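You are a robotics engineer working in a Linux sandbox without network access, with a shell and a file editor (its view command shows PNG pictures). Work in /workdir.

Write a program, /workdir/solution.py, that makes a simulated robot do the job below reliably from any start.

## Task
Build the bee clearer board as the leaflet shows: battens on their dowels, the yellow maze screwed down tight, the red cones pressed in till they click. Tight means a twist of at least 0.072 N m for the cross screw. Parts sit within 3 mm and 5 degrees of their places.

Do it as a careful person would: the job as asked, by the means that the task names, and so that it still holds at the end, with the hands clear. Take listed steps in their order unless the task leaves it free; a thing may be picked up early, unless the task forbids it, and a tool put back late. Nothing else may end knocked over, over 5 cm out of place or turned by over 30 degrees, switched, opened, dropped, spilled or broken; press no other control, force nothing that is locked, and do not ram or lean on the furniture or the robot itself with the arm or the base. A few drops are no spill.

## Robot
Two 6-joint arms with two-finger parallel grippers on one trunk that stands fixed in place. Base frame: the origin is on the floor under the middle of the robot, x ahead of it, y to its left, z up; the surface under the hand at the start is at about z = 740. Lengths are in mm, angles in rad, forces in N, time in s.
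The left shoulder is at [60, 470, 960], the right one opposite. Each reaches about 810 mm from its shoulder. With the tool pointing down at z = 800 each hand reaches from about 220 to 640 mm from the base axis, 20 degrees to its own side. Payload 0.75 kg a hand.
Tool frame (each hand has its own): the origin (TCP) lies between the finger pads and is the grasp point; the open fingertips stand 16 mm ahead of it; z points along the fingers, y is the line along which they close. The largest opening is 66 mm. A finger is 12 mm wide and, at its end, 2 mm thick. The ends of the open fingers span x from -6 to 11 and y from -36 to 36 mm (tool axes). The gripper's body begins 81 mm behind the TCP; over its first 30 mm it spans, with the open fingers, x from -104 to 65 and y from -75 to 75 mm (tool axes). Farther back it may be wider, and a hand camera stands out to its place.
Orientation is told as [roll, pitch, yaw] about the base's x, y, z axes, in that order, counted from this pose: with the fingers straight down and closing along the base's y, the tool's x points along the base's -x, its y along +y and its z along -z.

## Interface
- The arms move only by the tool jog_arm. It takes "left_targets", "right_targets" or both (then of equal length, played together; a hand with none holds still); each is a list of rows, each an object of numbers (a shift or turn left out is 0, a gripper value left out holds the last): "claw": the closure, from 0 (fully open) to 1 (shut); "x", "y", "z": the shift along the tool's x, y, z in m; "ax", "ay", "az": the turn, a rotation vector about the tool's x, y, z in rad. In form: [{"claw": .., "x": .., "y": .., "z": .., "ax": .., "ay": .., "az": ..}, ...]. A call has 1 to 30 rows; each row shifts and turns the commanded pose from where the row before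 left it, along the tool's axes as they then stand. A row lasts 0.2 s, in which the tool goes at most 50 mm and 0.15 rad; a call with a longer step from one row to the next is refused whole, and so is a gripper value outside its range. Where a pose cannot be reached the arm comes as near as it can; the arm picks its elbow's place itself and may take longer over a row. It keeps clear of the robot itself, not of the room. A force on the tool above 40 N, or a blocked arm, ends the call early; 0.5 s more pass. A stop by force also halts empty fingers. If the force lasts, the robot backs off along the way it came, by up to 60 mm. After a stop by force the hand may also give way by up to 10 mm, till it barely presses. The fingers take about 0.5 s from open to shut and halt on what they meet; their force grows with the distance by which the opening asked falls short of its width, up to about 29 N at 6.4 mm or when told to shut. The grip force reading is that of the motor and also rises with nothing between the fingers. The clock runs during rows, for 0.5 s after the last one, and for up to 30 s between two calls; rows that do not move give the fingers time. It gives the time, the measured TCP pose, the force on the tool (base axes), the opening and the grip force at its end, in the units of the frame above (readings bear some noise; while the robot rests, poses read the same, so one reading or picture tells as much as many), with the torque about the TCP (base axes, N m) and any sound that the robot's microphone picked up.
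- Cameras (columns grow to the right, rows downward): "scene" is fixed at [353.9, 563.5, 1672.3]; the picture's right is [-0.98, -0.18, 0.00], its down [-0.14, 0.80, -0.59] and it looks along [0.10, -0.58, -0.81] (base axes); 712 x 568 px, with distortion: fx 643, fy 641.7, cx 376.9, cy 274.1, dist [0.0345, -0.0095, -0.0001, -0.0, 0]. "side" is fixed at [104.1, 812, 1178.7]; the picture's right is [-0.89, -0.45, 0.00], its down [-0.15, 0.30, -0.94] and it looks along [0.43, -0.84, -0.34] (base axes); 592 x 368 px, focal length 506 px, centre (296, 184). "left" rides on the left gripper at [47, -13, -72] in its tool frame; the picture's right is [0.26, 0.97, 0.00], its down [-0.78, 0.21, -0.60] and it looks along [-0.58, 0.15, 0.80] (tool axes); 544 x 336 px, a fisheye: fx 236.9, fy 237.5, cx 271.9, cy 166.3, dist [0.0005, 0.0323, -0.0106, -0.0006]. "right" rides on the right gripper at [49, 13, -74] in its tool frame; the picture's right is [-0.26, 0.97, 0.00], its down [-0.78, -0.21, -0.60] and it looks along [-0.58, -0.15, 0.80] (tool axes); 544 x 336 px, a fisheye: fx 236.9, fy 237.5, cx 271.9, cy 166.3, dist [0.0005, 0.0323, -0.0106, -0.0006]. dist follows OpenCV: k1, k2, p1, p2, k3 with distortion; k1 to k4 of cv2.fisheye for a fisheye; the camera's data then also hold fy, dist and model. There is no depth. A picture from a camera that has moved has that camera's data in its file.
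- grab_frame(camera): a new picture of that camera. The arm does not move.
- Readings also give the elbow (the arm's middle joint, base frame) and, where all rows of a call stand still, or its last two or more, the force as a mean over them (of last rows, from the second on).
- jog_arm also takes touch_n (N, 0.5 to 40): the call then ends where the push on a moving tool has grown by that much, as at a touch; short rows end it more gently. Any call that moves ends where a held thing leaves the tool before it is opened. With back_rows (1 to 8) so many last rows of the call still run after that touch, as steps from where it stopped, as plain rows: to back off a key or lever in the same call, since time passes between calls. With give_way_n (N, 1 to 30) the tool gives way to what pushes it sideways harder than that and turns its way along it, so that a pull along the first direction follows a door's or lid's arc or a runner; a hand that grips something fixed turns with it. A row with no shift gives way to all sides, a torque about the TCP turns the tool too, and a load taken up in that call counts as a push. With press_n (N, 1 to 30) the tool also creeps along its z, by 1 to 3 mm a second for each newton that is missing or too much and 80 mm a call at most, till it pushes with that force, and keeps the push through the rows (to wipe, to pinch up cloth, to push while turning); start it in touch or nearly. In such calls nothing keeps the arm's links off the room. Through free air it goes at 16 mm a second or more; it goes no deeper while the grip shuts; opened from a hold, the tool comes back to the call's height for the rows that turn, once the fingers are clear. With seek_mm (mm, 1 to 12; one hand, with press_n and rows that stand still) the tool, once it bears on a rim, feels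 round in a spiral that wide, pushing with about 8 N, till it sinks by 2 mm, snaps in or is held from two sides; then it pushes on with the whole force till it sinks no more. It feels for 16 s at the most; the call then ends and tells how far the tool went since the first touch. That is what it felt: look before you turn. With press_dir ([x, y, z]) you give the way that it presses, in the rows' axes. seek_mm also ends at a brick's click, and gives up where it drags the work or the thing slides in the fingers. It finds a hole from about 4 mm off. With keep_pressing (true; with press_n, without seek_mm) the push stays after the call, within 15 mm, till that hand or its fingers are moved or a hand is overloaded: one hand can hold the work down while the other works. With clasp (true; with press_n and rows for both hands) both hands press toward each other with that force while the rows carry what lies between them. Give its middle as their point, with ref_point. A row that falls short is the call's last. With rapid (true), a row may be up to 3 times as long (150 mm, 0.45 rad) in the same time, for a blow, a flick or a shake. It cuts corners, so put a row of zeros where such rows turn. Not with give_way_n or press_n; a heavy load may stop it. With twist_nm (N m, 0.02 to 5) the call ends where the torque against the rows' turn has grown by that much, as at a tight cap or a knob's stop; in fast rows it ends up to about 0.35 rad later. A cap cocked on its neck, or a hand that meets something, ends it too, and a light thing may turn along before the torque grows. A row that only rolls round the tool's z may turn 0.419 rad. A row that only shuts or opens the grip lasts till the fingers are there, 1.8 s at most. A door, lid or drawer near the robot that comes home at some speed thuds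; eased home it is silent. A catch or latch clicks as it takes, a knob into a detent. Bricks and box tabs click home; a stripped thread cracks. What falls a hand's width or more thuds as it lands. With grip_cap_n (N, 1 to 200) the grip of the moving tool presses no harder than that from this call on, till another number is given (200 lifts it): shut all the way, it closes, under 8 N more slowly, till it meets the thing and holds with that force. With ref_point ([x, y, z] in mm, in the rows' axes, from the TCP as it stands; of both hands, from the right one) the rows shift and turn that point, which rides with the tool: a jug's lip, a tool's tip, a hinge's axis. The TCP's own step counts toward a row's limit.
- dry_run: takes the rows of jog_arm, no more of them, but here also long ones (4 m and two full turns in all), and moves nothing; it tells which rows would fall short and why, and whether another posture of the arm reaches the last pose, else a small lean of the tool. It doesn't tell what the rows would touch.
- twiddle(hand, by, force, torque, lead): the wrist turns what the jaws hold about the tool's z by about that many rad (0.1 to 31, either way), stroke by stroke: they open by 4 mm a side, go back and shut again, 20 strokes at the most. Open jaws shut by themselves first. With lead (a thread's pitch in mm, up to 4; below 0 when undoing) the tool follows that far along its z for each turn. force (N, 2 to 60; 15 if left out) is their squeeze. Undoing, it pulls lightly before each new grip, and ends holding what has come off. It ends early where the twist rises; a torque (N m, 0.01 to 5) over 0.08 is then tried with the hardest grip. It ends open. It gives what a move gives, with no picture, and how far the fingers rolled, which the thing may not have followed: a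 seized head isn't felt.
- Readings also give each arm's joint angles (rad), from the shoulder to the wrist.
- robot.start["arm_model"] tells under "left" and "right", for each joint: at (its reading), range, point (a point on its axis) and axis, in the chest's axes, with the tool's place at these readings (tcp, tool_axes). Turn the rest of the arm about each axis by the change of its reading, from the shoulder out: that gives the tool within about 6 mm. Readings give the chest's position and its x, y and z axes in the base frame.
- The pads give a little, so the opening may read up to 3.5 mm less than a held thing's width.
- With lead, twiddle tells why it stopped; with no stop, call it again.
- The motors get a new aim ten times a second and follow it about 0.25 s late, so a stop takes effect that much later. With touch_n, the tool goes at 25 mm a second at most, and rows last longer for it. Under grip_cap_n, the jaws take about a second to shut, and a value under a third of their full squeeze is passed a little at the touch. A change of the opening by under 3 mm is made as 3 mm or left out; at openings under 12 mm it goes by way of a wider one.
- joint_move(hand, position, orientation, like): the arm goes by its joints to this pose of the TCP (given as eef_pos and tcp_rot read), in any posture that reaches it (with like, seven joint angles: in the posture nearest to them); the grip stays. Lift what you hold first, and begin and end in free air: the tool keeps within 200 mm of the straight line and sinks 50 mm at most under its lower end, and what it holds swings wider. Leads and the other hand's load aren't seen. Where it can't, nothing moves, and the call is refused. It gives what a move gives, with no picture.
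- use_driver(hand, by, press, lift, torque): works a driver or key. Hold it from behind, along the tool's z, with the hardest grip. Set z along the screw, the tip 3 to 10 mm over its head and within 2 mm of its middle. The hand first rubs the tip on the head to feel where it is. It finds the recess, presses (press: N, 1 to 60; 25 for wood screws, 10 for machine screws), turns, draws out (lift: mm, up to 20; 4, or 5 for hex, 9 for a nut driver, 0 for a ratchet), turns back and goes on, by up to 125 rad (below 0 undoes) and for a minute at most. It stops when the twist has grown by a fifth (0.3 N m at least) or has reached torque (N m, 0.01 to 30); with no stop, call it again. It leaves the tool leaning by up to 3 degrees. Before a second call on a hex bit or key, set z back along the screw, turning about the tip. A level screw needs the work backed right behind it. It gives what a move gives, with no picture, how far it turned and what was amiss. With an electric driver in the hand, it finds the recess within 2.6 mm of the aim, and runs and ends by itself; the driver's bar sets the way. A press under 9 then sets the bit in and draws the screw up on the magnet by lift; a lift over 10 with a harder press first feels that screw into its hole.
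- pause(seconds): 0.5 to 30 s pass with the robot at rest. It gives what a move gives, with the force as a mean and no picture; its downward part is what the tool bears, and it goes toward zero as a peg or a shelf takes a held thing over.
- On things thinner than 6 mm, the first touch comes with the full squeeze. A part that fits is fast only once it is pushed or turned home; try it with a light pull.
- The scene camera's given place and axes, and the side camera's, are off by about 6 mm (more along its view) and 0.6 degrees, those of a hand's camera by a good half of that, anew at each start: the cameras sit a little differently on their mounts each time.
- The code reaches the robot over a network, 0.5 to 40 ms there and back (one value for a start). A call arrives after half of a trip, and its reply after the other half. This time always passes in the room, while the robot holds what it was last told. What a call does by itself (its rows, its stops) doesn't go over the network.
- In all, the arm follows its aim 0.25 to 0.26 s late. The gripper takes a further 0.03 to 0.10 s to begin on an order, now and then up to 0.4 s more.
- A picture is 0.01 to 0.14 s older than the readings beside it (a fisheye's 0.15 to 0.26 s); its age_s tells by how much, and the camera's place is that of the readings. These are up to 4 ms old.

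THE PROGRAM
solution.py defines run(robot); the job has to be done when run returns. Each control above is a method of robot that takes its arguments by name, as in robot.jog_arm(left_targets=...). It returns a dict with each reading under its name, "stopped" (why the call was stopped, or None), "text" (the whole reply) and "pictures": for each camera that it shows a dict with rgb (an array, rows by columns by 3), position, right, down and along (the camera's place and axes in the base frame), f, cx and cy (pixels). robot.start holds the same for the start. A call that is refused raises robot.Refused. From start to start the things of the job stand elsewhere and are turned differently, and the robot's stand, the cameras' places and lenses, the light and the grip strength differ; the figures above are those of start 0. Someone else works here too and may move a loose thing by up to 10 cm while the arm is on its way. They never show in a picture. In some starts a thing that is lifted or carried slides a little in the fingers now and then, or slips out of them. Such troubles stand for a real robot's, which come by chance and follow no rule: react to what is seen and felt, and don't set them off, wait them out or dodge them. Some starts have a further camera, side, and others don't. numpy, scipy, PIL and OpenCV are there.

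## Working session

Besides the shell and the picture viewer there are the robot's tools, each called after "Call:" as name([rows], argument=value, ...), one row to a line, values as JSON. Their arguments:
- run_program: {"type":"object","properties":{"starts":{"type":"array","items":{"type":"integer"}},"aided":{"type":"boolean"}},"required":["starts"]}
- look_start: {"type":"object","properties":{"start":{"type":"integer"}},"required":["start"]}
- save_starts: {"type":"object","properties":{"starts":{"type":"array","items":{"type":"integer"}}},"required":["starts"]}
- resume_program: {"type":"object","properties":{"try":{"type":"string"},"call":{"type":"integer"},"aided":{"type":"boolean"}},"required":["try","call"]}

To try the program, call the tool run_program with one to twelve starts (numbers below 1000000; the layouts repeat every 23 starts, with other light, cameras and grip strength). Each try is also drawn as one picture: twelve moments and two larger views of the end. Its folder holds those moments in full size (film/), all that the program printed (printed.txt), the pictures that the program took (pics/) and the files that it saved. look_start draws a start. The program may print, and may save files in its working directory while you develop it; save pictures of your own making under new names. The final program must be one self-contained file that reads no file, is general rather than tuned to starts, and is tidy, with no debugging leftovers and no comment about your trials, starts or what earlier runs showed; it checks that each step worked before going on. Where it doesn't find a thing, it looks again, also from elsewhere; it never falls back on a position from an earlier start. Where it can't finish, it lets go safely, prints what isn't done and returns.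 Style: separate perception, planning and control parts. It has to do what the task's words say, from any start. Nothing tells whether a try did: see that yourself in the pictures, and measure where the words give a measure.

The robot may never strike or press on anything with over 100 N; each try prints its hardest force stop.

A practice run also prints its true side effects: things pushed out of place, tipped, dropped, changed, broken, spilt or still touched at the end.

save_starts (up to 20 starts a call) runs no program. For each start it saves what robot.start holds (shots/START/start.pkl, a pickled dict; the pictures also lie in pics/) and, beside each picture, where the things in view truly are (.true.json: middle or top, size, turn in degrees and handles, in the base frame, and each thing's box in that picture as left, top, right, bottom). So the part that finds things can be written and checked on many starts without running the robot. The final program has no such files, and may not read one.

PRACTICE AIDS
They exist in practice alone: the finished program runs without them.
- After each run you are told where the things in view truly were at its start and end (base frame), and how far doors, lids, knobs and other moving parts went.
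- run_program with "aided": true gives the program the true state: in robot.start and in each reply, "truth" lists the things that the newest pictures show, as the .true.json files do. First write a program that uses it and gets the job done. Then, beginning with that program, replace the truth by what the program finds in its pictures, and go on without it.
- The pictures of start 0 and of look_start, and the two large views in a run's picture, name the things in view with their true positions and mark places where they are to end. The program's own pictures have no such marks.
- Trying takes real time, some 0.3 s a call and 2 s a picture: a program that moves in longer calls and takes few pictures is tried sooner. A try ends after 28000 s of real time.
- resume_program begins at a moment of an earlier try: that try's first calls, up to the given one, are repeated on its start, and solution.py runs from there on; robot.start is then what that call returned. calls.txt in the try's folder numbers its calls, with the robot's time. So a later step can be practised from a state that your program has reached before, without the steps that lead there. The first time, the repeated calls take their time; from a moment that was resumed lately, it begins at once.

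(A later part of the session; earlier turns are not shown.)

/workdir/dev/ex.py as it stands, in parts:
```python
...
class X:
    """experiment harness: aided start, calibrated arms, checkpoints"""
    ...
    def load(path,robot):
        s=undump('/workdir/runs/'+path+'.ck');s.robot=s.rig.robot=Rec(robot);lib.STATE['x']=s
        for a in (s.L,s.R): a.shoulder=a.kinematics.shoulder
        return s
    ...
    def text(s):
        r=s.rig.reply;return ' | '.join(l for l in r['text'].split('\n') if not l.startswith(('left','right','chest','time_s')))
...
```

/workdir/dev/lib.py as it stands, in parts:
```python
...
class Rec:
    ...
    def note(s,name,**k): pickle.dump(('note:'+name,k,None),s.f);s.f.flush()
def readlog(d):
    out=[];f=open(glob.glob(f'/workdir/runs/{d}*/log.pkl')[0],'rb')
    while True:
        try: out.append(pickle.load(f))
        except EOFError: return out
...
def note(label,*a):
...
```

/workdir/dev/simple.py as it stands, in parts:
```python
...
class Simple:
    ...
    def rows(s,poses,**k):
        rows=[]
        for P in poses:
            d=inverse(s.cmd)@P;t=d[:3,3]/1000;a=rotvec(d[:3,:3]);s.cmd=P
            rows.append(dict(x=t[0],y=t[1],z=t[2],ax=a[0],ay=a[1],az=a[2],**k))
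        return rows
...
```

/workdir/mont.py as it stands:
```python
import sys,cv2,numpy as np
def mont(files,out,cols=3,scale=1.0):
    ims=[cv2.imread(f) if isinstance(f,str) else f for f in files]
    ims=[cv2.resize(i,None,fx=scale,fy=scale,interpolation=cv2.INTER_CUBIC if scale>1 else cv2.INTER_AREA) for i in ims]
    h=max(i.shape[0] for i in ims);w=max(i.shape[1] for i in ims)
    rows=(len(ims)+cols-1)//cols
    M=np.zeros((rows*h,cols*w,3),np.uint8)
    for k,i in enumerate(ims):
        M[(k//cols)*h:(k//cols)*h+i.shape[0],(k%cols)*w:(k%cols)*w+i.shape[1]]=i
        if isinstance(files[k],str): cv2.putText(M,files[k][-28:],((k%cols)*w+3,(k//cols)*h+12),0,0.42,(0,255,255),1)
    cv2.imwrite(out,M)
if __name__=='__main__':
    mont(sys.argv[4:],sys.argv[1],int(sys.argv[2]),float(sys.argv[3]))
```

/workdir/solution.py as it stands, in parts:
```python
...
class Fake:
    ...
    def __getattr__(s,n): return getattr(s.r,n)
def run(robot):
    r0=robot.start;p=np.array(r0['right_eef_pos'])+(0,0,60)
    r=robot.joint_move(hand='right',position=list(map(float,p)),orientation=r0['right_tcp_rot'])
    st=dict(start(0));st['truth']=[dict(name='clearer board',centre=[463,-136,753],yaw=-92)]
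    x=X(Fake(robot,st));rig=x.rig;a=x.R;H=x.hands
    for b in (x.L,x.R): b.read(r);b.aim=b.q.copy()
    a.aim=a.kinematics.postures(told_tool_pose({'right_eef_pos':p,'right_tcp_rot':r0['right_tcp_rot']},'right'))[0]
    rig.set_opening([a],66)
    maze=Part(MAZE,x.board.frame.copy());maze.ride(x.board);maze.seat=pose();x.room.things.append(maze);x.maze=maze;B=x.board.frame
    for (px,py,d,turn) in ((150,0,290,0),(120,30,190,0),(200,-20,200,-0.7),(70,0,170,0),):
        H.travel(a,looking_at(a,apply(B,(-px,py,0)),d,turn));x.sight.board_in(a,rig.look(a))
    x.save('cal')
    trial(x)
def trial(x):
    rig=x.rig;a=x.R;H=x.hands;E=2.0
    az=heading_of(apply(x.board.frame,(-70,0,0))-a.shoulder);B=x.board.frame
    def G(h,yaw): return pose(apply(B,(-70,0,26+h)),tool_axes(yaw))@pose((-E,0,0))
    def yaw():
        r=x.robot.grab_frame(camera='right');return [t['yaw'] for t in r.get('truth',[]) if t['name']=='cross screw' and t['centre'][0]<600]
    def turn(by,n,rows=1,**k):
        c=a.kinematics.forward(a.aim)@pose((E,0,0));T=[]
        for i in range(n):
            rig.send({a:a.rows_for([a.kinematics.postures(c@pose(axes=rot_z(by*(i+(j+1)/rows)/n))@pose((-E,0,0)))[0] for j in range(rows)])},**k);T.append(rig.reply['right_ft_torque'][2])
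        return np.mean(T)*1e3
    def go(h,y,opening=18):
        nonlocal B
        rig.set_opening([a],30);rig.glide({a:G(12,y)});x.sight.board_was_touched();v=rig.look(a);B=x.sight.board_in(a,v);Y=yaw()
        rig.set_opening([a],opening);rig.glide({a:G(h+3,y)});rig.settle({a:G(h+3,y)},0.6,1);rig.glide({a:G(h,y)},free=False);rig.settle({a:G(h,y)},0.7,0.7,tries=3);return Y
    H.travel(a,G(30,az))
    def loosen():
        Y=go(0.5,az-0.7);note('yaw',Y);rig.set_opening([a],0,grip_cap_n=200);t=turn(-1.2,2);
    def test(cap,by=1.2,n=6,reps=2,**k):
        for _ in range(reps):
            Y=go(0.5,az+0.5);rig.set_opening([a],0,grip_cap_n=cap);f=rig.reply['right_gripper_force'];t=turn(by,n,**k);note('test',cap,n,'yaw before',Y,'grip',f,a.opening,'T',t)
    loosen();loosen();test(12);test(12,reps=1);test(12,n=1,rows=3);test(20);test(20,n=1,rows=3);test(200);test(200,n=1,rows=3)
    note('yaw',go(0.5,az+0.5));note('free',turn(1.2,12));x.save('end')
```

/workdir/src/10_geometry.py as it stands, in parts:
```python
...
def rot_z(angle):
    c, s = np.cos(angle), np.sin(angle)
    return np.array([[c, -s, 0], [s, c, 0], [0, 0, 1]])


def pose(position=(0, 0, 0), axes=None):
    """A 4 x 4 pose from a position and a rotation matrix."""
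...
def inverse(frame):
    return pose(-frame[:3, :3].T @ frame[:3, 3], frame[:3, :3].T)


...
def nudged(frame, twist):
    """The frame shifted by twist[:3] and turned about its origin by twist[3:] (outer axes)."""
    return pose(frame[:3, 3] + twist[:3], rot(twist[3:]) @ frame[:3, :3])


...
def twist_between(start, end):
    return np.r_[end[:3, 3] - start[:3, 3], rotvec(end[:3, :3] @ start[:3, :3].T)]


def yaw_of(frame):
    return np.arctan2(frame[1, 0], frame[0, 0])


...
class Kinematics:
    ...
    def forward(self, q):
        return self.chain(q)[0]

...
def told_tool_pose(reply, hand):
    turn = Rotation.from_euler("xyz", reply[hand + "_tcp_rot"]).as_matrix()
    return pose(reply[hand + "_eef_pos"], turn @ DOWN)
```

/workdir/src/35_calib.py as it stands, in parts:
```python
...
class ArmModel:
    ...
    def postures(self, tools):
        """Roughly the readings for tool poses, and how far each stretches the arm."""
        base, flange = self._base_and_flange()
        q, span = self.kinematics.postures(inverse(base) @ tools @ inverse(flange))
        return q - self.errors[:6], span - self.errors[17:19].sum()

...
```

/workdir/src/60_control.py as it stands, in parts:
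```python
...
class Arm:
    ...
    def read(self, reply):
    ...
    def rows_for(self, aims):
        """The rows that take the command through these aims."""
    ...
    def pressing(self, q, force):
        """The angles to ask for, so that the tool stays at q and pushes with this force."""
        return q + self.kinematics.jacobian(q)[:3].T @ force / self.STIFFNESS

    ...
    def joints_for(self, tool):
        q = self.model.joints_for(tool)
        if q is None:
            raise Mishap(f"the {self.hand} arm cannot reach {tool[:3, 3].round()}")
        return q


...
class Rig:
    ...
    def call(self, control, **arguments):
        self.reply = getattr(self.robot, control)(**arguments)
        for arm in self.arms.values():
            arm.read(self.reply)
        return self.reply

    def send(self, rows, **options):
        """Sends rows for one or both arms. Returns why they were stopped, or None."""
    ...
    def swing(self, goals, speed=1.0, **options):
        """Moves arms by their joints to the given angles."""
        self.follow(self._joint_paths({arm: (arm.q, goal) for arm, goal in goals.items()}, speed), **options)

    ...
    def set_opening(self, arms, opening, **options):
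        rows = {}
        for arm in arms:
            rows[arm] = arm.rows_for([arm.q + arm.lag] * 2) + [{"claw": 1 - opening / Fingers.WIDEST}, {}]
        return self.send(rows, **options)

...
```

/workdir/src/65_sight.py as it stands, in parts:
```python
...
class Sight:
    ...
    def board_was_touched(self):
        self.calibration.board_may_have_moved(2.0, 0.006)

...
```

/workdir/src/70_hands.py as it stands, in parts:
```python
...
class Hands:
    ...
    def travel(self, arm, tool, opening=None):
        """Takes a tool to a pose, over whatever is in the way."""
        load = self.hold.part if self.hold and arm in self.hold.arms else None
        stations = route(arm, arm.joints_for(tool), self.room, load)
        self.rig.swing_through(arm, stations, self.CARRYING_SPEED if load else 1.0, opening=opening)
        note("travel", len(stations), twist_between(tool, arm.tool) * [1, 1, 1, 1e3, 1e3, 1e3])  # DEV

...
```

Call:
resume_program(try="runs/015_start0", call=513, aided=true)

```text
start 0: the program crashed; ended at 636 s after 21 calls; force stops 0; side effects: clearer screw is still touched; picture: runs/027_start0/film.png
truly, at the start (base frame, mm): clearer board middle [553.0, -135.0, 753.0], turned -91.0 degrees; long batten middle [347.0, -143.0, 749.0], turned -86.0 degrees; short batten middle [579.0, 189.0, 749.0], turned -12.0 degrees; long batten middle [403.0, -122.0, 749.0], turned -91.0 degrees; short batten middle [654.0, 297.0, 749.0], turned -173.0 degrees; escape maze middle [557.0, -446.0, 745.0], turned -1.0 degrees; escape cone middle [334.0, 197.0, 752.0], turned 156.0 degrees; escape cone middle [451.0, 293.0, 752.0], turned 133.0 degrees; escape cone middle [408.0, -451.0, 752.0], turned -42.0 degrees;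 escape cone middle [350.0, -530.0, 752.0], turned -74.0 degrees; stubby screwdriver middle [524.0, -548.0, 756.0], turned 31.0 degrees
truly, at the end (base frame, mm): clearer board middle [462.0, -137.0, 753.0], turned -92.0 degrees; long batten middle [323.0, -143.0, 749.0], turned -92.0 degrees; short batten middle [579.0, 189.0, 749.0], turned -12.0 degrees; long batten middle [344.0, -121.0, 749.0], turned -92.0 degrees; short batten middle [654.0, 297.0, 749.0], turned -173.0 degrees; escape maze middle [462.0, -137.0, 754.0], turned 87.0 degrees; escape cone middle [334.0, 197.0, 752.0], turned 156.0 degrees; escape cone middle [451.0, 293.0, 752.0], turned 133.0 degrees; escape cone middle [408.0, -451.0, 752.0], turned -42.0 degrees; escape cone middle [350.0, -530.0, 752.0], turned -74.0 degrees; cross screw middle [459.0, -207.0, 753.0], turned -74.0 degrees; roof board middle [505.0, 685.0, 845.0], turned -30.0 degrees; nest board middle [505.0, 685.0, 829.0], turned -30.0 degrees; nest board middle [505.0, 685.0, 814.0], turned -30.0 degrees; scrap tray middle [545.0, 450.0, 751.0], turned -90.0 degrees; moldy nest board middle [505.0, 685.0, 799.0], turned -30.0 degrees
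Traceback (most recent call last):
  File "solution.py", line 18, in run
    trial(x)
    ~~~~~^^^
  File "solution.py", line 40, in trial
    loosen();loosen();test(12);test(12,reps=1);test(12,n=1,rows=3);test(20);test(20,n=1,rows=3);test(200);test(200,n=1,rows=3)
    ~~~~~~^^
  File "solution.py", line 36, in loosen
    Y=go(0.5,az-0.7);note('yaw',Y);rig.set_opening([a],0,grip_cap_n=200);t=turn(-1.2,2);
                                                                           ~~~~^^^^^^^^
  File "solution.py", line 28, in turn
    rig.send({a:a.rows_for([a.kinematics.postures(c@pose(axes=rot_z(by*(i+(j+1)/rows)/n))@pose((-E,0,0)))[0] for j in range(rows)])},**k);T.append(rig.reply['right_ft_torque'][2])
    ~~~~~~~~^^^^^^^^^^^^^^^^^^^^^^^^^^^^^^^^^^^^^^^^^^^^^^^^^^^^^^^^^^^^^^^^^^^^^^^^^^^^^^^^^^^^^^^^^^^^^^^^^^^^^^^^^^^^^^^^^^^^^^^^^^^^^
  File "/workdir/src/60_control.py", line 126, in send
    stopped = self.call("jog_arm", **targets, **options)["stopped"]
              ~~~~~~~~~^^^^^^^^^^^^^^^^^^^^^^^^^^^^^^^^^
  File "/workdir/src/60_control.py", line 117, in call
    self.reply = getattr(self.robot, control)(**arguments)
                 ~~~~~~~~~~~~~~~~~~~~~~~~~~~~^^^^^^^^^^^^^
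  File "/workdir/dev/lib.py", line 14, in f
    r=getattr(s.r,name)(**k);pickle.dump((name,k,r),s.f);s.f.flush();return r
Refused: row 1 steps farther than a row can; nothing moved
```

```bash
cd /workdir && grep -v "travel\|board" runs/027*/log.txt; grep board runs/027*/log.txt | awk '{printf "%s ",$4}'; cat runs/027*/checkpoints.txt; tail -1 runs/027*/calls.txt
```

```text
[18] yaw -74.00
0.98 0.96 0.93 0.92 0.80 cal 9
533 635.6 s jog_arm
```

```bash
cd /workdir && python - <<'E'
s=open('solution.py').read()
a=s.index('def run(robot)');b=s.index('def trial')
s=s[:a]+"def run(robot): trial(X.load('027_start0/cal',robot))\n"+s[b:]
s=s.replace("turn(-1.2,2)","turn(-1.2,1,4)")
open('solution.py','w').write(s)
E
sed -n '520,524p' runs/027*/calls.txt
```

```text
520 619.8 s jog_arm
521 619.8 s grab_frame
522 623.0 s jog_arm
523 623.1 s grab_frame
524 624.7 s jog_arm
```

Call:
resume_program(try="runs/027_start0", call=522, aided=true)

```text
start 0: the program ran to its end; ended at 928 s after 280 calls; force stops 0; side effects: none; picture: runs/028_start0/film.png
truly, at the start (base frame, mm): clearer board middle [553.0, -135.0, 753.0], turned -91.0 degrees; long batten middle [347.0, -143.0, 749.0], turned -86.0 degrees; short batten middle [579.0, 189.0, 749.0], turned -12.0 degrees; long batten middle [403.0, -122.0, 749.0], turned -91.0 degrees; short batten middle [654.0, 297.0, 749.0], turned -173.0 degrees; escape maze middle [557.0, -446.0, 745.0], turned -1.0 degrees; escape cone middle [334.0, 197.0, 752.0], turned 156.0 degrees; escape cone middle [451.0, 293.0, 752.0], turned 133.0 degrees; escape cone middle [408.0, -451.0, 752.0], turned -42.0 degrees; escape cone middle [350.0, -530.0, 752.0], turned -74.0 degrees; stubby screwdriver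 middle [524.0, -548.0, 756.0], turned 31.0 degrees
truly, at the end (base frame, mm): clearer board middle [460.0, -138.0, 753.0], turned -93.0 degrees; long batten middle [322.0, -143.0, 749.0], turned -92.0 degrees; short batten middle [579.0, 189.0, 749.0], turned -12.0 degrees; long batten middle [342.0, -121.0, 749.0], turned -92.0 degrees; short batten middle [654.0, 297.0, 749.0], turned -173.0 degrees; escape maze middle [460.0, -139.0, 754.0], turned 87.0 degrees; escape cone middle [334.0, 197.0, 752.0], turned 156.0 degrees; escape cone middle [451.0, 293.0, 752.0], turned 133.0 degrees; escape cone middle [408.0, -451.0, 752.0], turned -42.0 degrees; escape cone middle [350.0, -530.0, 752.0], turned -74.0 degrees; cross screw middle [456.0, -208.0, 753.0], turned -78.0 degrees; roof board middle [505.0, 685.0, 845.0], turned -30.0 degrees; nest board middle [505.0, 685.0, 814.0], turned -30.0 degrees; scrap tray middle [545.0, 450.0, 751.0], turned -90.0 degrees; moldy nest board middle [505.0, 685.0, 799.0], turned -30.0 degrees; stubby screwdriver middle [524.0, -548.0, 756.0], turned 31.0 degrees
```

```bash
cd /workdir && grep -v "travel\|board" runs/028*/log.txt; grep board runs/028*/log.txt | awk '{printf "%s ",$4}'; cat runs/028*/checkpoints.txt; tail -1 runs/028*/calls.txt
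```

```text
[26] yaw -74.00
[42] yaw -58.00
[65] test 12 6 yaw before -2.00 grip 21.90 7.70 T 101.67
[83] test 12 6 yaw before -65.00 grip 14.10 7.90 T 98.33
[99] test 12 6 yaw before -66.00 grip 13.10 8.20 T 101.67
[114] test 12 1 yaw before -66.00 grip 10.00 8.50 T 60.00
[130] test 12 1 yaw before -66.00 grip 21.70 8.10 T 80.00
[150] test 20 6 yaw before -74.00 grip 20.90 7.90 T 108.33
[170] test 20 6 yaw before -74.00 grip 19.50 7.50 T 113.33
[185] test 20 1 yaw before -74.00 grip 21.70 8.10 T 100.00
[202] test 20 1 yaw before -76.00 grip 22.10 7.90 T 110.00
[220] test 200 6 yaw before -76.00 grip 28.90 7.40 T 118.33
[240] test 200 6 yaw before -77.00 grip 29.30 7.40 T 110.00
[252] test 200 1 yaw before -77.00 grip 28.90 7.50 T 70.00
[266] test 200 1 yaw before -78.00 grip 29.10 7.40 T 90.00
[277] yaw -78.00
[289] free 39.17
0.81 0.79 0.90 0.90 0.93 0.91 0.92 0.91 0.91 0.91 0.92 0.90 0.91 0.91 0.90 0.90 end 289
802 927.8 s jog_arm
```

```bash
cd /workdir && python - <<'E'
s=open('solution.py').read()
s=s.replace("027_start0/cal","028_start0/end")
a=s.index('    H.travel(a,G(30,az))')
s=s[:a]+'''    def stroke(tw,n=8,by=0.6):
        c=a.kinematics.forward(a.aim)@pose((E,0,0));q=a.q[5]
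        st=rig.send({a:a.rows_for([a.kinematics.postures(c@pose(axes=rot_z(by*(j+1)/n))@pose((-E,0,0)))[0] for j in range(n)])},twist_nm=tw)
        return ('STOP' if st else 'ran'),a.q[5]-q,rig.reply['right_ft_torque'][2]
    for tw in (0.02,0.04,0.06):
        go(8,az+0.5);note('free',tw,stroke(tw),stroke(tw))
    for cap in (13,20,200):
        for tw in (0.06,0.09,0.12,0.16,0.22):
            Y=go(0.5,az+0.5);rig.set_opening([a],0,grip_cap_n=cap);f=rig.reply['right_gripper_force'];r=stroke(tw);note('cap',cap,f,'tw',tw,Y,r)
            if r[0]=='ran': break
    note(x.text())
'''
open('solution.py','w').write(s)
E
```

```text
(no output)
```

Call:
resume_program(try="runs/028_start0", call=802, aided=true)

```text
start 0: the program ran to its end; ended at 1062 s after 104 calls; force stops 0; side effects: clearer screw is still touched; picture: runs/029_start0/film.png
truly, at the start (base frame, mm): clearer board middle [553.0, -135.0, 753.0], turned -91.0 degrees; long batten middle [347.0, -143.0, 749.0], turned -86.0 degrees; short batten middle [579.0, 189.0, 749.0], turned -12.0 degrees; long batten middle [403.0, -122.0, 749.0], turned -91.0 degrees; short batten middle [654.0, 297.0, 749.0], turned -173.0 degrees; escape maze middle [557.0, -446.0, 745.0], turned -1.0 degrees; escape cone middle [334.0, 197.0, 752.0], turned 156.0 degrees; escape cone middle [451.0, 293.0, 752.0], turned 133.0 degrees; escape cone middle [408.0, -451.0, 752.0], turned -42.0 degrees; escape cone middle [350.0, -530.0, 752.0], turned -74.0 degrees; stubby screwdriver middle [524.0, -548.0, 756.0], turned 31.0 degrees
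truly, at the end (base frame, mm): clearer board middle [459.0, -138.0, 753.0], turned -93.0 degrees; long batten middle [320.0, -142.0, 749.0], turned -92.0 degrees; short batten middle [579.0, 189.0, 749.0], turned -12.0 degrees; long batten middle [341.0, -121.0, 749.0], turned -92.0 degrees; short batten middle [654.0, 297.0, 749.0], turned -173.0 degrees; escape maze middle [459.0, -138.0, 754.0], turned 86.0 degrees; escape cone middle [334.0, 197.0, 752.0], turned 156.0 degrees; escape cone middle [451.0, 293.0, 752.0], turned 133.0 degrees; escape cone middle [408.0, -451.0, 752.0], turned -42.0 degrees; escape cone middle [350.0, -530.0, 752.0], turned -74.0 degrees; cross screw middle [455.0, -208.0, 753.0], turned -81.0 degrees; cross screw middle [667.0, -502.0, 754.0], turned -90.0 degrees; roof board middle [505.0, 685.0, 845.0], turned -30.0 degrees; nest board middle [505.0, 685.0, 829.0], turned -30.0 degrees; nest board middle [505.0, 685.0, 814.0], turned -30.0 degrees; scrap tray middle [545.0, 450.0, 751.0], turned -90.0 degrees
```

```bash
cd /workdir && grep -v "travel\|board" runs/029*/log.txt; python - <<'E'
import sys;sys.path.insert(0,'dev')
from lib import *
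print(set(r['stopped'] for n,k,r in readlog('029') if n=='jog_arm'))
E
```

```text
[301] free 0.02 ran 0.59 0.03 ran 0.60 0.02
[312] free 0.04 ran 0.60 0.07 ran 0.59 0.02
[328] free 0.06 ran 0.60 0.07 ran 0.59 0.01
[342] cap 13 21.00 tw 0.06 -78.00 ran 0.59 0.11
[359] cap 20 22.70 tw 0.06 -80.00 ran 0.58 0.13
[376] cap 200 29.00 tw 0.06 -80.00 STOP 0.57 -0.08
[393] cap 200 29.20 tw 0.09 -81.00 ran 0.59 0.14
[393]  
{None, 'stopped in row 8 (right hand): the torque grew by the amount asked; the commanded pose is now the measured one'}
```

```bash
cd /workdir && python - <<'E'
s=open('solution.py').read()
a=s.index('    for tw in (0.02,0.04,0.06):')
s=s[:a]+'''    for cap,tw in ((200,0.02),(200,0.04),(200,0.06),(200,0.08),(200,0.11),(13,0.04),(13,0.06)):
        for k in range(4):
            Y=go(0.5,az-0.5)
            if Y[0]>-35: break
            rig.set_opening([a],0,grip_cap_n=200);turn(-0.7,1,2)
        Y=go(0.5,az+0.6);rig.set_opening([a],0,grip_cap_n=cap);f=rig.reply['right_gripper_force'];r=stroke(tw,30,1.35);Y2=yaw();note('cap',cap,f,'tw',tw,Y,r,Y2,k)
    note(x.text());go(10,az)
'''
open('solution.py','w').write(s)
E
```

```text
(no output)
```

Call:
resume_program(try="runs/028_start0", call=802, aided=true)

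```text
start 0: the program ran to its end; ended at 1360 s after 346 calls; force stops 0; side effects: none; picture: runs/030_start0/film.png
truly, at the start (base frame, mm): clearer board middle [553.0, -135.0, 753.0], turned -91.0 degrees; long batten middle [347.0, -143.0, 749.0], turned -86.0 degrees; short batten middle [579.0, 189.0, 749.0], turned -12.0 degrees; long batten middle [403.0, -122.0, 749.0], turned -91.0 degrees; short batten middle [654.0, 297.0, 749.0], turned -173.0 degrees; escape maze middle [557.0, -446.0, 745.0], turned -1.0 degrees; escape cone middle [334.0, 197.0, 752.0], turned 156.0 degrees; escape cone middle [451.0, 293.0, 752.0], turned 133.0 degrees; escape cone middle [408.0, -451.0, 752.0], turned -42.0 degrees; escape cone middle [350.0, -530.0, 752.0], turned -74.0 degrees; stubby screwdriver middle [524.0, -548.0, 756.0], turned 31.0 degrees
truly, at the end (base frame, mm): clearer board middle [457.0, -144.0, 753.0], turned -94.0 degrees; long batten middle [317.0, -142.0, 749.0], turned -93.0 degrees; short batten middle [579.0, 189.0, 749.0], turned -12.0 degrees; long batten middle [339.0, -121.0, 749.0], turned -93.0 degrees; short batten middle [654.0, 297.0, 749.0], turned -173.0 degrees; escape maze middle [457.0, -145.0, 754.0], turned 86.0 degrees; escape cone middle [334.0, 197.0, 752.0], turned 156.0 degrees; escape cone middle [451.0, 293.0, 752.0], turned 133.0 degrees; escape cone middle [408.0, -451.0, 752.0], turned -42.0 degrees; escape cone middle [350.0, -530.0, 752.0], turned -74.0 degrees; cross screw middle [452.0, -214.0, 753.0], turned -62.0 degrees; cross screw middle [667.0, -502.0, 754.0], turned -90.0 degrees; roof board middle [505.0, 685.0, 845.0], turned -30.0 degrees; nest board middle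 [505.0, 685.0, 829.0], turned -30.0 degrees; nest board middle [505.0, 685.0, 814.0], turned -30.0 degrees; scrap tray middle [545.0, 450.0, 751.0], turned -90.0 degrees
```

```bash
cd /workdir && grep -v "travel\|board" runs/030*/log.txt
```

```text
[373] cap 200 28.90 tw 0.02 2.00 STOP 1.09 -0.06 -59.00 3
[413] cap 200 29.30 tw 0.04 -20.00 STOP 0.73 -0.10 -62.00 1
[451] cap 200 28.70 tw 0.06 -22.00 STOP 1.32 -0.08 -67.00 1
[495] cap 200 28.80 tw 0.08 -31.00 ran 1.33 0.13 -68.00 1
[540] cap 200 28.60 tw 0.11 -29.00 ran 1.33 0.15 -69.00 1
[582] cap 13 11.60 tw 0.04 -31.00 ran 1.33 0.12 -54.00 1
[623] cap 13 15.90 tw 0.06 -17.00 ran 1.33 0.15 -62.00 1
[623]  
```

```bash
cd /workdir && python - <<'E'
s=open('solution.py').read()
a=s.index('    for cap,tw in (')
s=s[:a]+'''    def step(by):
        c=a.kinematics.forward(a.aim)@pose((E,0,0))
        rig.send({a:a.rows_for([a.kinematics.postures(c@pose(axes=rot_z(by))@pose((-E,0,0)))[0]])+[{}]*5});return rig.reply['right_ft_torque'][2]
    go(8,az+0.6);step(0.1);note('free',np.array([1e3*step(0.04) for _ in range(24)]))
    for rep in range(3):
        for k in range(5):
            Y=go(0.5,az-0.5)
            if Y[0]>-35: break
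            rig.set_opening([a],0,grip_cap_n=200);turn(-0.6,1,2)
        Y=go(0.5,az+0.6);rig.set_opening([a],0,grip_cap_n=200);step(np.radians(max(Y[0]+33,2)))
        note('pass',np.array([(1e3*step(0.04),yaw()[0]) for _ in range(20)]).T)
    def impact(n):
        c=a.kinematics.forward(a.aim)@pose((E,0,0));rows=a.rows_for([a.kinematics.postures(c@pose(axes=rot_z(0.8*(j+1)/n))@pose((-E,0,0)))[0] for j in range(n)]);rows[0]['claw']=1
        rig.send({a:rows},grip_cap_n=200)
    for k in range(4): Y=go(0.5,az+0.4);rig.set_opening([a],0,grip_cap_n=200);turn(0.5,1,2);note('plain',Y,yaw())
    for k in range(4): Y=go(0.5,az+0.4,opening=24);impact(4);note('impact',Y,yaw(),a.opening)
    for k in range(2):
        Y=go(5.5,az+0.4,opening=14);rig.set_opening([a],4);q=a.joints_for(G(4,az+0.4));rig.swing({a:a.pressing(q,(0,0,-25))},free=False);f=a.force;w=a.opening;t=turn(0.8,4);note('press',Y,yaw(),f,w,a.opening,t,twist_between(G(4,az),a.tool)[:3]);rig.swing({a:a.q},free=False)
    note(x.text());go(10,az)
'''
open('solution.py','w').write(s)
E
```

```text
(no output)
```

Call:
resume_program(try="runs/028_start0", call=802, aided=true)

```text
start 0: the program ran to its end; ended at 1548 s after 595 calls; force stops 0; side effects: none; picture: runs/031_start0/film.png
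truly, at the start (base frame, mm): clearer board middle [553.0, -135.0, 753.0], turned -91.0 degrees; long batten middle [347.0, -143.0, 749.0], turned -86.0 degrees; short batten middle [579.0, 189.0, 749.0], turned -12.0 degrees; long batten middle [403.0, -122.0, 749.0], turned -91.0 degrees; short batten middle [654.0, 297.0, 749.0], turned -173.0 degrees; escape maze middle [557.0, -446.0, 745.0], turned -1.0 degrees; escape cone middle [334.0, 197.0, 752.0], turned 156.0 degrees; escape cone middle [451.0, 293.0, 752.0], turned 133.0 degrees; escape cone middle [408.0, -451.0, 752.0], turned -42.0 degrees; escape cone middle [350.0, -530.0, 752.0], turned -74.0 degrees; stubby screwdriver middle [524.0, -548.0, 756.0], turned 31.0 degrees
truly, at the end (base frame, mm): clearer board middle [455.0, -150.0, 753.0], turned -94.0 degrees; long batten middle [316.0, -142.0, 749.0], turned -93.0 degrees; short batten middle [579.0, 189.0, 749.0], turned -12.0 degrees; long batten middle [338.0, -121.0, 749.0], turned -93.0 degrees; short batten middle [654.0, 297.0, 749.0], turned -173.0 degrees; escape maze middle [455.0, -150.0, 754.0], turned 85.0 degrees; escape cone middle [334.0, 197.0, 752.0], turned 156.0 degrees; escape cone middle [451.0, 293.0, 752.0], turned 133.0 degrees; escape cone middle [408.0, -451.0, 752.0], turned -42.0 degrees; escape cone middle [350.0, -530.0, 752.0], turned -74.0 degrees; cross screw middle [450.0, -220.0, 753.0], turned -84.0 degrees; cross screw middle [667.0, -502.0, 754.0], turned -90.0 degrees; roof board middle [505.0, 685.0, 845.0], turned -30.0 degrees; nest board middle [505.0, 685.0, 829.0], turned -30.0 degrees; nest board middle [505.0, 685.0, 814.0], turned -30.0 degrees; scrap tray middle [545.0, 450.0, 751.0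], turned -90.0 degrees
```

```bash
cd /workdir && grep -v "travel\|board" runs/031*/log.txt | sed 's/\.0 / /g'
```

```text
[324] free (30 70 70 50 10 50 60 80 60 70 30 50 60 80 30 50 90 60 100 50 50 40 60 50.0)
[454] pass (60 90 50 20 80 50 60 10 10 40 90 90 150 70 130 20 50 110 30 60 -77 -77 -77 -77 -77 -77 -77 -77 -77 -77 -77 -77 -77 -78 -78 -78 -78 -78 -78 -79.0)
[573] pass (100 130 70 30 130 20 10 30 -10 40 120 40 40 70 120 50 70 90 60 100 -77 -77 -78 -78 -78 -78 -78 -78 -78 -78 -78 -78 -78 -78 -79 -79 -79 -79 -79 -79.0)
[707] pass (60 120 60 140 60 50 40 60 -10 -50 30 40 50 70 90 90 100 50 100 30 -78 -78 -78 -79 -79 -79 -79 -79 -79 -79 -79 -79 -79 -79 -79 -80 -80 -80 -80 -80.0)
[723] plain -80.00 -80.00
[740] plain -81.00 -81.00
[757] plain -81.00 -81.00
[775] plain -81.00 -81.00
[785] impact -81.00 -81.00 7.80
[798] impact -81.00 -82.00 7.80
[814] impact -82.00 -82.00 7.80
[831] impact -82.00 -82.00 7.80
[848] press -82.00 -83.00 (0.4 0.9 22.1) 3.60 3.60 155.00 (-2.2 -1.1 -0.5)
[872] press -83.00 -84.00 (3.6 3.6 25.5) 3.20 3.10 167.50 (-2 -1.9 -0.5)
[873]  
```

```bash
cd /workdir
python - <<'E'
s=open('solution.py').read()
a=s.index('    def step(by):')
s=s[:a]+'''    for n,by in ((12,1.2),(6,1.2),(4,1.6)):
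        for cap in (None,20,200):
            out=[]
            for tw in ((0.03,0.05,0.075) if cap is None else (0.06,0.075,0.09,0.11,0.13)):
                Y=go(0.5 if cap else 8,az+by/2)
                if cap: rig.set_opening([a],0,grip_cap_n=cap)
                f=rig.reply['right_gripper_force'];r=stroke(tw,n,by);out.append((tw,int(f),r[0],r[1]))
                if r[0]=='ran': break
            note(n,cap,Y,out)
    note(x.text());go(10,az)
'''
open('solution.py','w').write(s)
E
```

```text
(no output)
```

Call:
resume_program(try="runs/028_start0", call=802, aided=true)

```text
start 0: the program ran to its end; ended at 1108 s after 141 calls; force stops 0; side effects: none; picture: runs/032_start0/film.png
truly, at the start (base frame, mm): clearer board middle [553.0, -135.0, 753.0], turned -91.0 degrees; long batten middle [347.0, -143.0, 749.0], turned -86.0 degrees; short batten middle [579.0, 189.0, 749.0], turned -12.0 degrees; long batten middle [403.0, -122.0, 749.0], turned -91.0 degrees; short batten middle [654.0, 297.0, 749.0], turned -173.0 degrees; escape maze middle [557.0, -446.0, 745.0], turned -1.0 degrees; escape cone middle [334.0, 197.0, 752.0], turned 156.0 degrees; escape cone middle [451.0, 293.0, 752.0], turned 133.0 degrees; escape cone middle [408.0, -451.0, 752.0], turned -42.0 degrees; escape cone middle [350.0, -530.0, 752.0], turned -74.0 degrees; stubby screwdriver middle [524.0, -548.0, 756.0], turned 31.0 degrees
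truly, at the end (base frame, mm): clearer board middle [459.0, -140.0, 753.0], turned -93.0 degrees; long batten middle [320.0, -142.0, 749.0], turned -93.0 degrees; short batten middle [579.0, 189.0, 749.0], turned -12.0 degrees; long batten middle [341.0, -121.0, 749.0], turned -93.0 degrees; short batten middle [654.0, 297.0, 749.0], turned -173.0 degrees; escape maze middle [459.0, -140.0, 754.0], turned 86.0 degrees; escape cone middle [334.0, 197.0, 752.0], turned 156.0 degrees; escape cone middle [451.0, 293.0, 752.0], turned 133.0 degrees; escape cone middle [408.0, -451.0, 752.0], turned -42.0 degrees; escape cone middle [350.0, -530.0, 752.0], turned -74.0 degrees; cross screw middle [456.0, -210.0, 753.0], turned -83.0 degrees; cross screw middle [667.0, -502.0, 754.0], turned -90.0 degrees; roof board middle [505.0, 685.0, 845.0], turned -30.0 degrees; nest board middle [505.0, 685.0, 829.0], turned -30.0 degrees; nest board middle [505.0, 685.0, 814.0], turned -30.0 degrees; scrap tray middle [545.0, 450.0, 751.0], turned -90.0 degrees
```

```bash
cd /workdir && grep -v "travel\|board" runs/032*/log.txt | sed 's/\.0 / /g'
```

```text
[303] 12 None -78.00 0.03 0 ran 1.19
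[316] 12 20 -78.00 0.06 21 ran 1.17
[329] 12 200 -78.00 0.06 28 ran 1.19
[344] 6 None -79.00 0.03 0 ran 1.19
[355] 6 20 -79.00 0.06 21 ran 1.19
[379] 6 200 -82.00 0.06 28 STOP 0.06 0.07 28 ran 1.18
[391] 4 None -82.00 0.03 0 ran 1.59
[407] 4 20 -82.00 0.06 21 ran 1.58
[420] 4 200 -83.00 0.06 29 ran 1.58
[420]  
```

```bash
cd /workdir && python - <<'E'
s=open('solution.py').read()
s=s.replace("def run(robot): trial(X.load('028_start0/end',robot))","""def run(robot):
    x=X.load('028_start0/end',robot);a=x.R;r0=robot.start;p=np.array(r0['right_eef_pos'])+(0,0,20)
    x.rig.call('joint_move',hand='right',position=list(map(float,p)),orientation=r0['right_tcp_rot'])
    a.aim=a.kinematics.postures(told_tool_pose({'right_eef_pos':p,'right_tcp_rot':r0['right_tcp_rot']},'right'))[0]
    x.board.frame=nudged(x.board.frame,np.array([-3,-6,0,0,0,-0.015]));x.sight.board_was_touched();trial(x)""")
a=s.index('    for n,by in (')
s=s[:a]+'''    for cap,tw in ((200,0.06),(200,0.075),(200,0.09),(20,0.06),(20,0.075),(200,0.11)):
        for k in range(6):
            Y=go(0.5,az-0.5)
            if Y[0]>-15: break
            rig.set_opening([a],0,grip_cap_n=200);turn(-0.8,1,2)
        Y=go(0.5,az+1.0);rig.set_opening([a],0,grip_cap_n=cap);f=rig.reply['right_gripper_force'];r=stroke(tw,9,2.25);Y2=yaw();note('cap',cap,f,'tw',tw,Y,r,Y2,k)
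    note(x.text());go(10,az)
'''
open('solution.py','w').write(s)
E
tail -2 runs/030*/calls.txt
```

```text
1147 1359.3 s jog_arm
1148 1360.2 s jog_arm
```

Call:
resume_program(try="runs/030_start0", call=1148, aided=true)

```text
start 0: the program ran to its end; ended at 1967 s after 536 calls; force stops 0; side effects: none; picture: runs/033_start0/film.png
truly, at the start (base frame, mm): clearer board middle [553.0, -135.0, 753.0], turned -91.0 degrees; long batten middle [347.0, -143.0, 749.0], turned -86.0 degrees; short batten middle [579.0, 189.0, 749.0], turned -12.0 degrees; long batten middle [403.0, -122.0, 749.0], turned -91.0 degrees; short batten middle [654.0, 297.0, 749.0], turned -173.0 degrees; escape maze middle [557.0, -446.0, 745.0], turned -1.0 degrees; escape cone middle [334.0, 197.0, 752.0], turned 156.0 degrees; escape cone middle [451.0, 293.0, 752.0], turned 133.0 degrees; escape cone middle [408.0, -451.0, 752.0], turned -42.0 degrees; escape cone middle [350.0, -530.0, 752.0], turned -74.0 degrees; stubby screwdriver middle [524.0, -548.0, 756.0], turned 31.0 degrees
truly, at the end (base frame, mm): clearer board middle [454.0, -151.0, 753.0], turned -95.0 degrees; long batten middle [315.0, -142.0, 749.0], turned -94.0 degrees; short batten middle [579.0, 189.0, 749.0], turned -12.0 degrees; long batten middle [336.0, -121.0, 749.0], turned -94.0 degrees; short batten middle [654.0, 297.0, 749.0], turned -173.0 degrees; escape maze middle [454.0, -151.0, 754.0], turned 85.0 degrees; escape cone middle [334.0, 197.0, 752.0], turned 156.0 degrees; escape cone middle [451.0, 293.0, 752.0], turned 133.0 degrees; escape cone middle [408.0, -451.0, 752.0], turned -42.0 degrees; escape cone middle [350.0, -530.0, 752.0], turned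 -74.0 degrees; cross screw middle [448.0, -221.0, 753.0], turned -70.0 degrees; cross screw middle [667.0, -502.0, 754.0], turned -90.0 degrees; roof board middle [505.0, 685.0, 845.0], turned -30.0 degrees; nest board middle [505.0, 685.0, 829.0], turned -30.0 degrees; nest board middle [505.0, 685.0, 814.0], turned -30.0 degrees; scrap tray middle [545.0, 450.0, 751.0], turned -90.0 degrees
```

```bash
cd /workdir && grep -v "travel\|board" runs/033*/log.txt | sed 's/\.0 / /g'
```

```text
[345] cap 200 28.90 tw 0.06 29.00 ran 2.23 0.04 -98.00 2
[439] cap 200 28.90 tw 0.07 -89.00 STOP 1.18 -0.02 -89.00 5
[524] cap 200 29.40 tw 0.09 -83.00 ran 2.23 0.10 -84.00 5
[618] cap 20 20.50 tw 0.06 -81.00 ran 2.23 0.06 -81.00 5
[733] cap 20 21.90 tw 0.07 -78.00 ran 2.23 0.11 -78.00 5
[814] cap 200 29.50 tw 0.11 19.00 ran 2.23 0.07 -70.00 4
[814]  
```

```bash
cd /workdir && python - <<'E'
import sys;sys.path.insert(0,'dev')
from lib import *
L=readlog('031')
print([r['right_gripper_width'] for n,k,r in L[1:] if n=='jog_arm' and len(k['right_targets'])==6 and r['right_gripper_width']<9][:42])
L=readlog('033');last=None;ims=[]
for i,(n,k,r) in enumerate(L):
    if n=='jog_arm' and 'twist_nm' in k:
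        b=L[i-1][2];print(i,b['right_eef_pos'],b['right_tcp_rot'],b['right_gripper_width'],b['right_force'],'->',r['right_eef_pos'],r['right_gripper_width'],r['right_force'],r['right_ft_torque'])
        im=L[i+1][2]['pictures']['right']['rgb'][90:200,210:340,::-1];ims.append(im)
mont(ims,'v/a.png',3,4)
E
```

```text
[7.3, 7.4, 7.4, 7.4, 7.4, 7.4, 7.4, 7.3, 7.5, 7.5, 7.5, 7.5, 7.5, 7.4, 7.4, 7.4, 7.5, 7.5, 7.5, 7.5, 7.5, 7.3, 7.4, 7.4, 7.4, 7.4, 7.4, 7.4, 7.3, 7.3, 7.5, 7.5, 7.5, 7.5, 7.4, 7.4, 7.4, 7.4, 7.5, 7.5, 7.5, 7.5]
55 [451.8, -215.0, 776.7] [0.007, -0.052, 1.517] 7.9 [2.8, 2.2, 0.0] -> [452.1, -215.7, 776.6] 7.8 [1.4, 2.5, -1.1] [0.08, -0.01, 0.04]
149 [451.9, -216.0, 776.9] [0.007, -0.054, 1.511] 7.9 [-0.3, 0.6, -1.5] -> [453.5, -217.2, 777.5] 7.4 [0.3, -0.1, 0.2] [-0.04, 0.08, -0.02]
234 [452.5, -217.9, 777.4] [0.011, -0.052, 1.517] 7.5 [-1.9, -0.8, 0.6] -> [454.3, -221.0, 777.7] 7.4 [1.9, 0.3, 0.1] [0.0, -0.01, 0.1]
328 [450.4, -220.8, 778.4] [0.014, -0.05, 1.515] 7.7 [0.6, -0.4, 0.1] -> [452.0, -223.3, 778.2] 7.5 [2.4, 0.5, 2.6] [-0.05, 0.14, 0.06]
443 [449.7, -220.3, 777.8] [0.012, -0.05, 1.522] 7.5 [-1.6, -1.2, -0.5] -> [452.3, -224.5, 777.7] 7.5 [2.8, -0.7, 2.2] [-0.1, 0.09, 0.11]
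524 [448.8, -220.5, 776.9] [0.009, -0.049, 1.517] 7.9 [0.6, 0.6, 0.4] -> [449.5, -222.3, 776.7] 7.8 [-0.3, -0.5, 0.0] [0.07, -0.07, 0.07]
```

View /workdir/v/a.png

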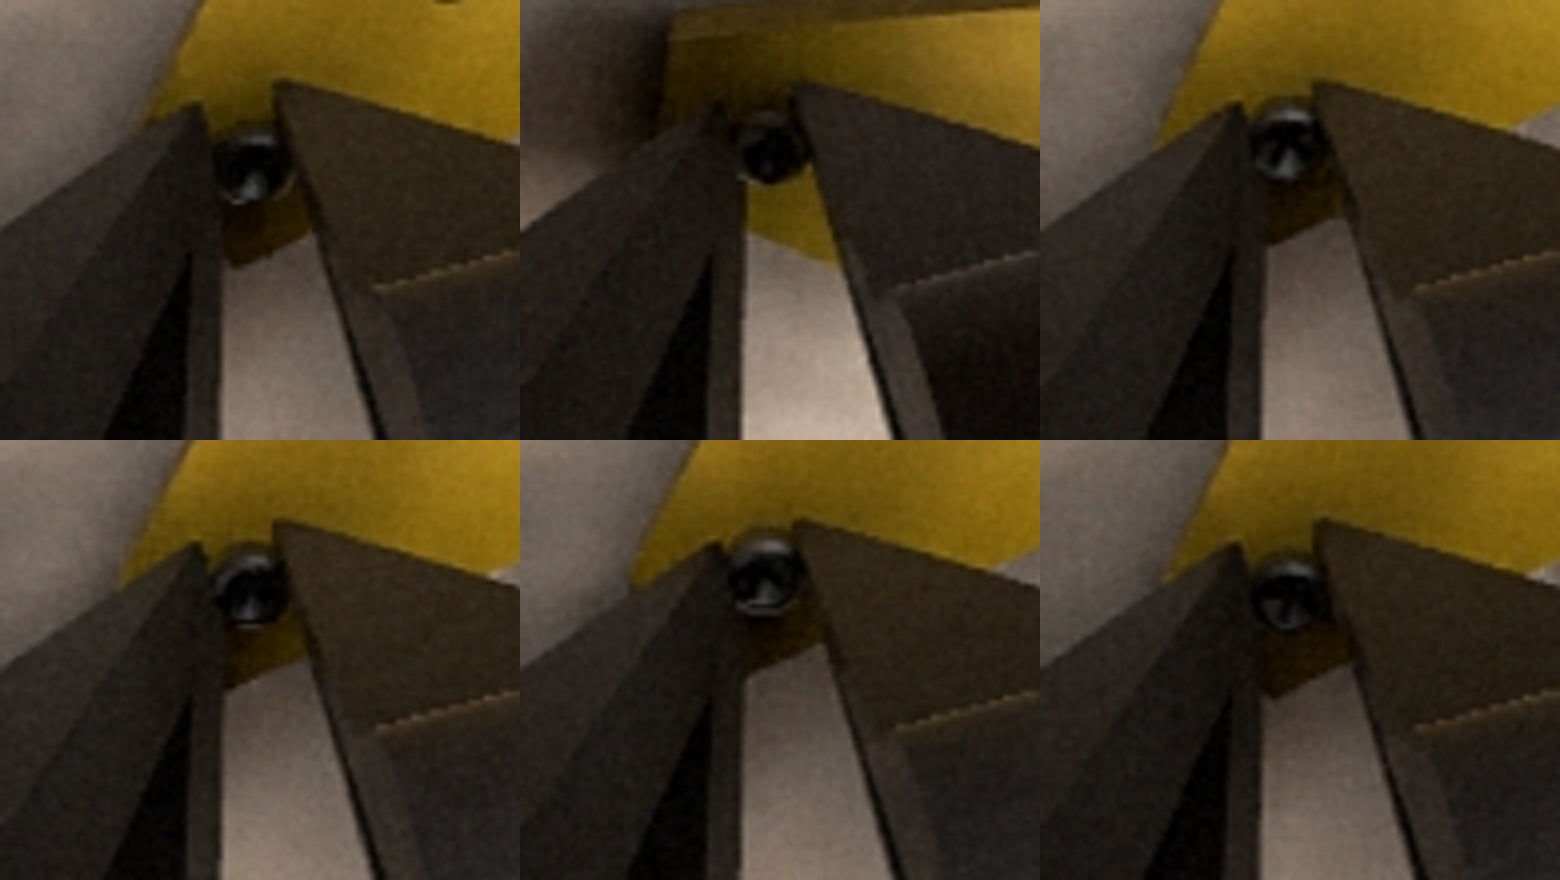

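```bash
cd /workdir && python - <<'E'
s=open('solution.py').read()
a=s.index('    for cap,tw in (')
s=s[:a]+'''    for h in (0.5,-0.7,1.6):
      for e in (-1,0.5,2,3.5,5,6.5):
        E=2.0
        for k in range(9):
            Y=go(0.5,az-0.5)
            if Y[0]>-20: break
            rig.set_opening([a],0,grip_cap_n=200);turn(-0.8,1,2)
        E=e;rig.set_opening([a],17,grip_cap_n=15);Y=go(h,az+1.0);rig.set_opening([a],0,grip_cap_n=15);rig.send({a:[{}]*3});f=rig.reply['right_gripper_force'];w=a.opening
        m=(inverse(a.tool)@B@pose((-70,0,10)))[:3,3];by=np.radians(Y[0]+115);turn(by,1,int(by/0.25));note('h',h,'e',e,m,'grip',f,w,a.opening,Y,yaw(),k,np.degrees(yaw_of(B)))
    note(x.text());go(10,az)
'''
open('solution.py','w').write(s)
E
```

```text
(no output)
```

Call:
resume_program(try="runs/030_start0", call=1148, aided=true)

```text
start 0: the program ran to its end; ended at 2407 s after 928 calls; force stops 0; side effects: none; picture: runs/034_start0/film.png
truly, at the start (base frame, mm): clearer board middle [553.0, -135.0, 753.0], turned -91.0 degrees; long batten middle [347.0, -143.0, 749.0], turned -86.0 degrees; short batten middle [579.0, 189.0, 749.0], turned -12.0 degrees; long batten middle [403.0, -122.0, 749.0], turned -91.0 degrees; short batten middle [654.0, 297.0, 749.0], turned -173.0 degrees; escape maze middle [557.0, -446.0, 745.0], turned -1.0 degrees; escape cone middle [334.0, 197.0, 752.0], turned 156.0 degrees; escape cone middle [451.0, 293.0, 752.0], turned 133.0 degrees; escape cone middle [408.0, -451.0, 752.0], turned -42.0 degrees; escape cone middle [350.0, -530.0, 752.0], turned -74.0 degrees; stubby screwdriver middle [524.0, -548.0, 756.0], turned 31.0 degrees
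truly, at the end (base frame, mm): clearer board middle [441.0, -153.0, 753.0], turned -98.0 degrees; long batten middle [301.0, -141.0, 749.0], turned -97.0 degrees; short batten middle [579.0, 189.0, 749.0], turned -12.0 degrees; long batten middle [324.0, -119.0, 749.0], turned -97.0 degrees; short batten middle [654.0, 297.0, 749.0], turned -173.0 degrees; escape maze middle [441.0, -153.0, 754.0], turned 82.0 degrees; escape cone middle [334.0, 197.0, 752.0], turned 156.0 degrees; escape cone middle [451.0, 293.0, 752.0], turned 133.0 degrees; escape cone middle [408.0, -451.0, 752.0], turned -42.0 degrees; escape cone middle [350.0, -530.0, 752.0], turned -74.0 degrees; cross screw middle [431.0, -222.0, 753.0], turned 7.0 degrees; cross screw middle [667.0, -502.0, 754.0], turned -90.0 degrees; roof board middle [505.0, 685.0, 845.0], turned -30.0 degrees; nest board middle [505.0, 685.0, 829.0], turned -30.0 degrees; nest board middle [505.0, 685.0, 814.0], turned -30.0 degrees; scrap tray middle [545.0, 450.0, 751.0], turned -90.0 degrees
```

```bash
cd /workdir && grep -v "travel\|board" runs/034*/log.txt | sed 's/\.00 / /g'
```

```text
[339] h 0.50 e -1 (-0.3 0.2 16.9) grip 13.80 7.80 6 -17 -63 1 85.73
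[386] h 0.50 e 0.50 (-0.3 0.0 16.4) grip 18.80 7.50 7.80 -18 -65 1 86.12
[432] h 0.50 e 2 (1.8 0.1 16.3) grip 18.40 8.10 7.80 -19 -64 1 86.41
[474] h 0.50 e 3.50 (4.0 -0.0 17.8) grip 17.20 7.70 7.80 -19 -61 1 86.17
[515] h 0.50 e 5 (4.4 0.5 18.1) grip 13.20 7.80 0 -15 -42 1 86.00
[555] h 0.50 e 6.50 (6.5 -0.2 16.7) grip 18.70 7.90 7.70 3 -66 1 85.77
[611] h -0.70 e -1 (-1.1 -0.1 16.3) grip 17.80 8.10 8.10 23 -64 2 85.13
[665] h -0.70 e 0.50 (0.4 -0.1 16.3) grip 18.30 8.10 7.70 -19 -65 1 85.07
[725] h -0.70 e 2 (2.0 -0.3 15.9) grip 17.60 8.10 8.10 24 -68 2 85.11
[795] h -0.70 e 3.50 (2.7 0.2 16.1) grip 16.80 8.20 8.10 3 -64 2 84.74
[837] h -0.70 e 5 (4.1 -0.3 16.8) grip 13.80 7.70 7.90 -19 -65 1 84.32
[888] h -0.70 e 6.50 (6.4 -0.5 15.7) grip 19.80 8.10 8.10 -19 -69 1 83.63
[944] h 1.60 e -1 (-1.0 -0.4 17.7) grip 18.20 7.50 7.70 21 -70 2 83.07
[1004] h 1.60 e 0.50 (0.1 -0.3 18.9) grip 20.40 7.70 7.70 20 -55 2 83.17
[1046] h 1.60 e 2 (1.4 0.0 18.8) grip 19.10 7.70 7.50 -11 -53 1 82.99
[1099] h 1.60 e 3.50 (3.2 0.3 18.0) grip 18.20 7.70 7.50 -8 -68 1 83.04
[1157] h 1.60 e 5 (5.2 -0.7 18.0) grip 19.60 7.50 7.50 23 -70 2 82.83
[1206] h 1.60 e 6.50 (6.9 -0.5 19.2) grip 20.30 7.70 0.80 21 7 2 82.21
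[1206] stopped in row 5 (right hand): the held thing left the tool; the commanded pose is now the measured one 
```

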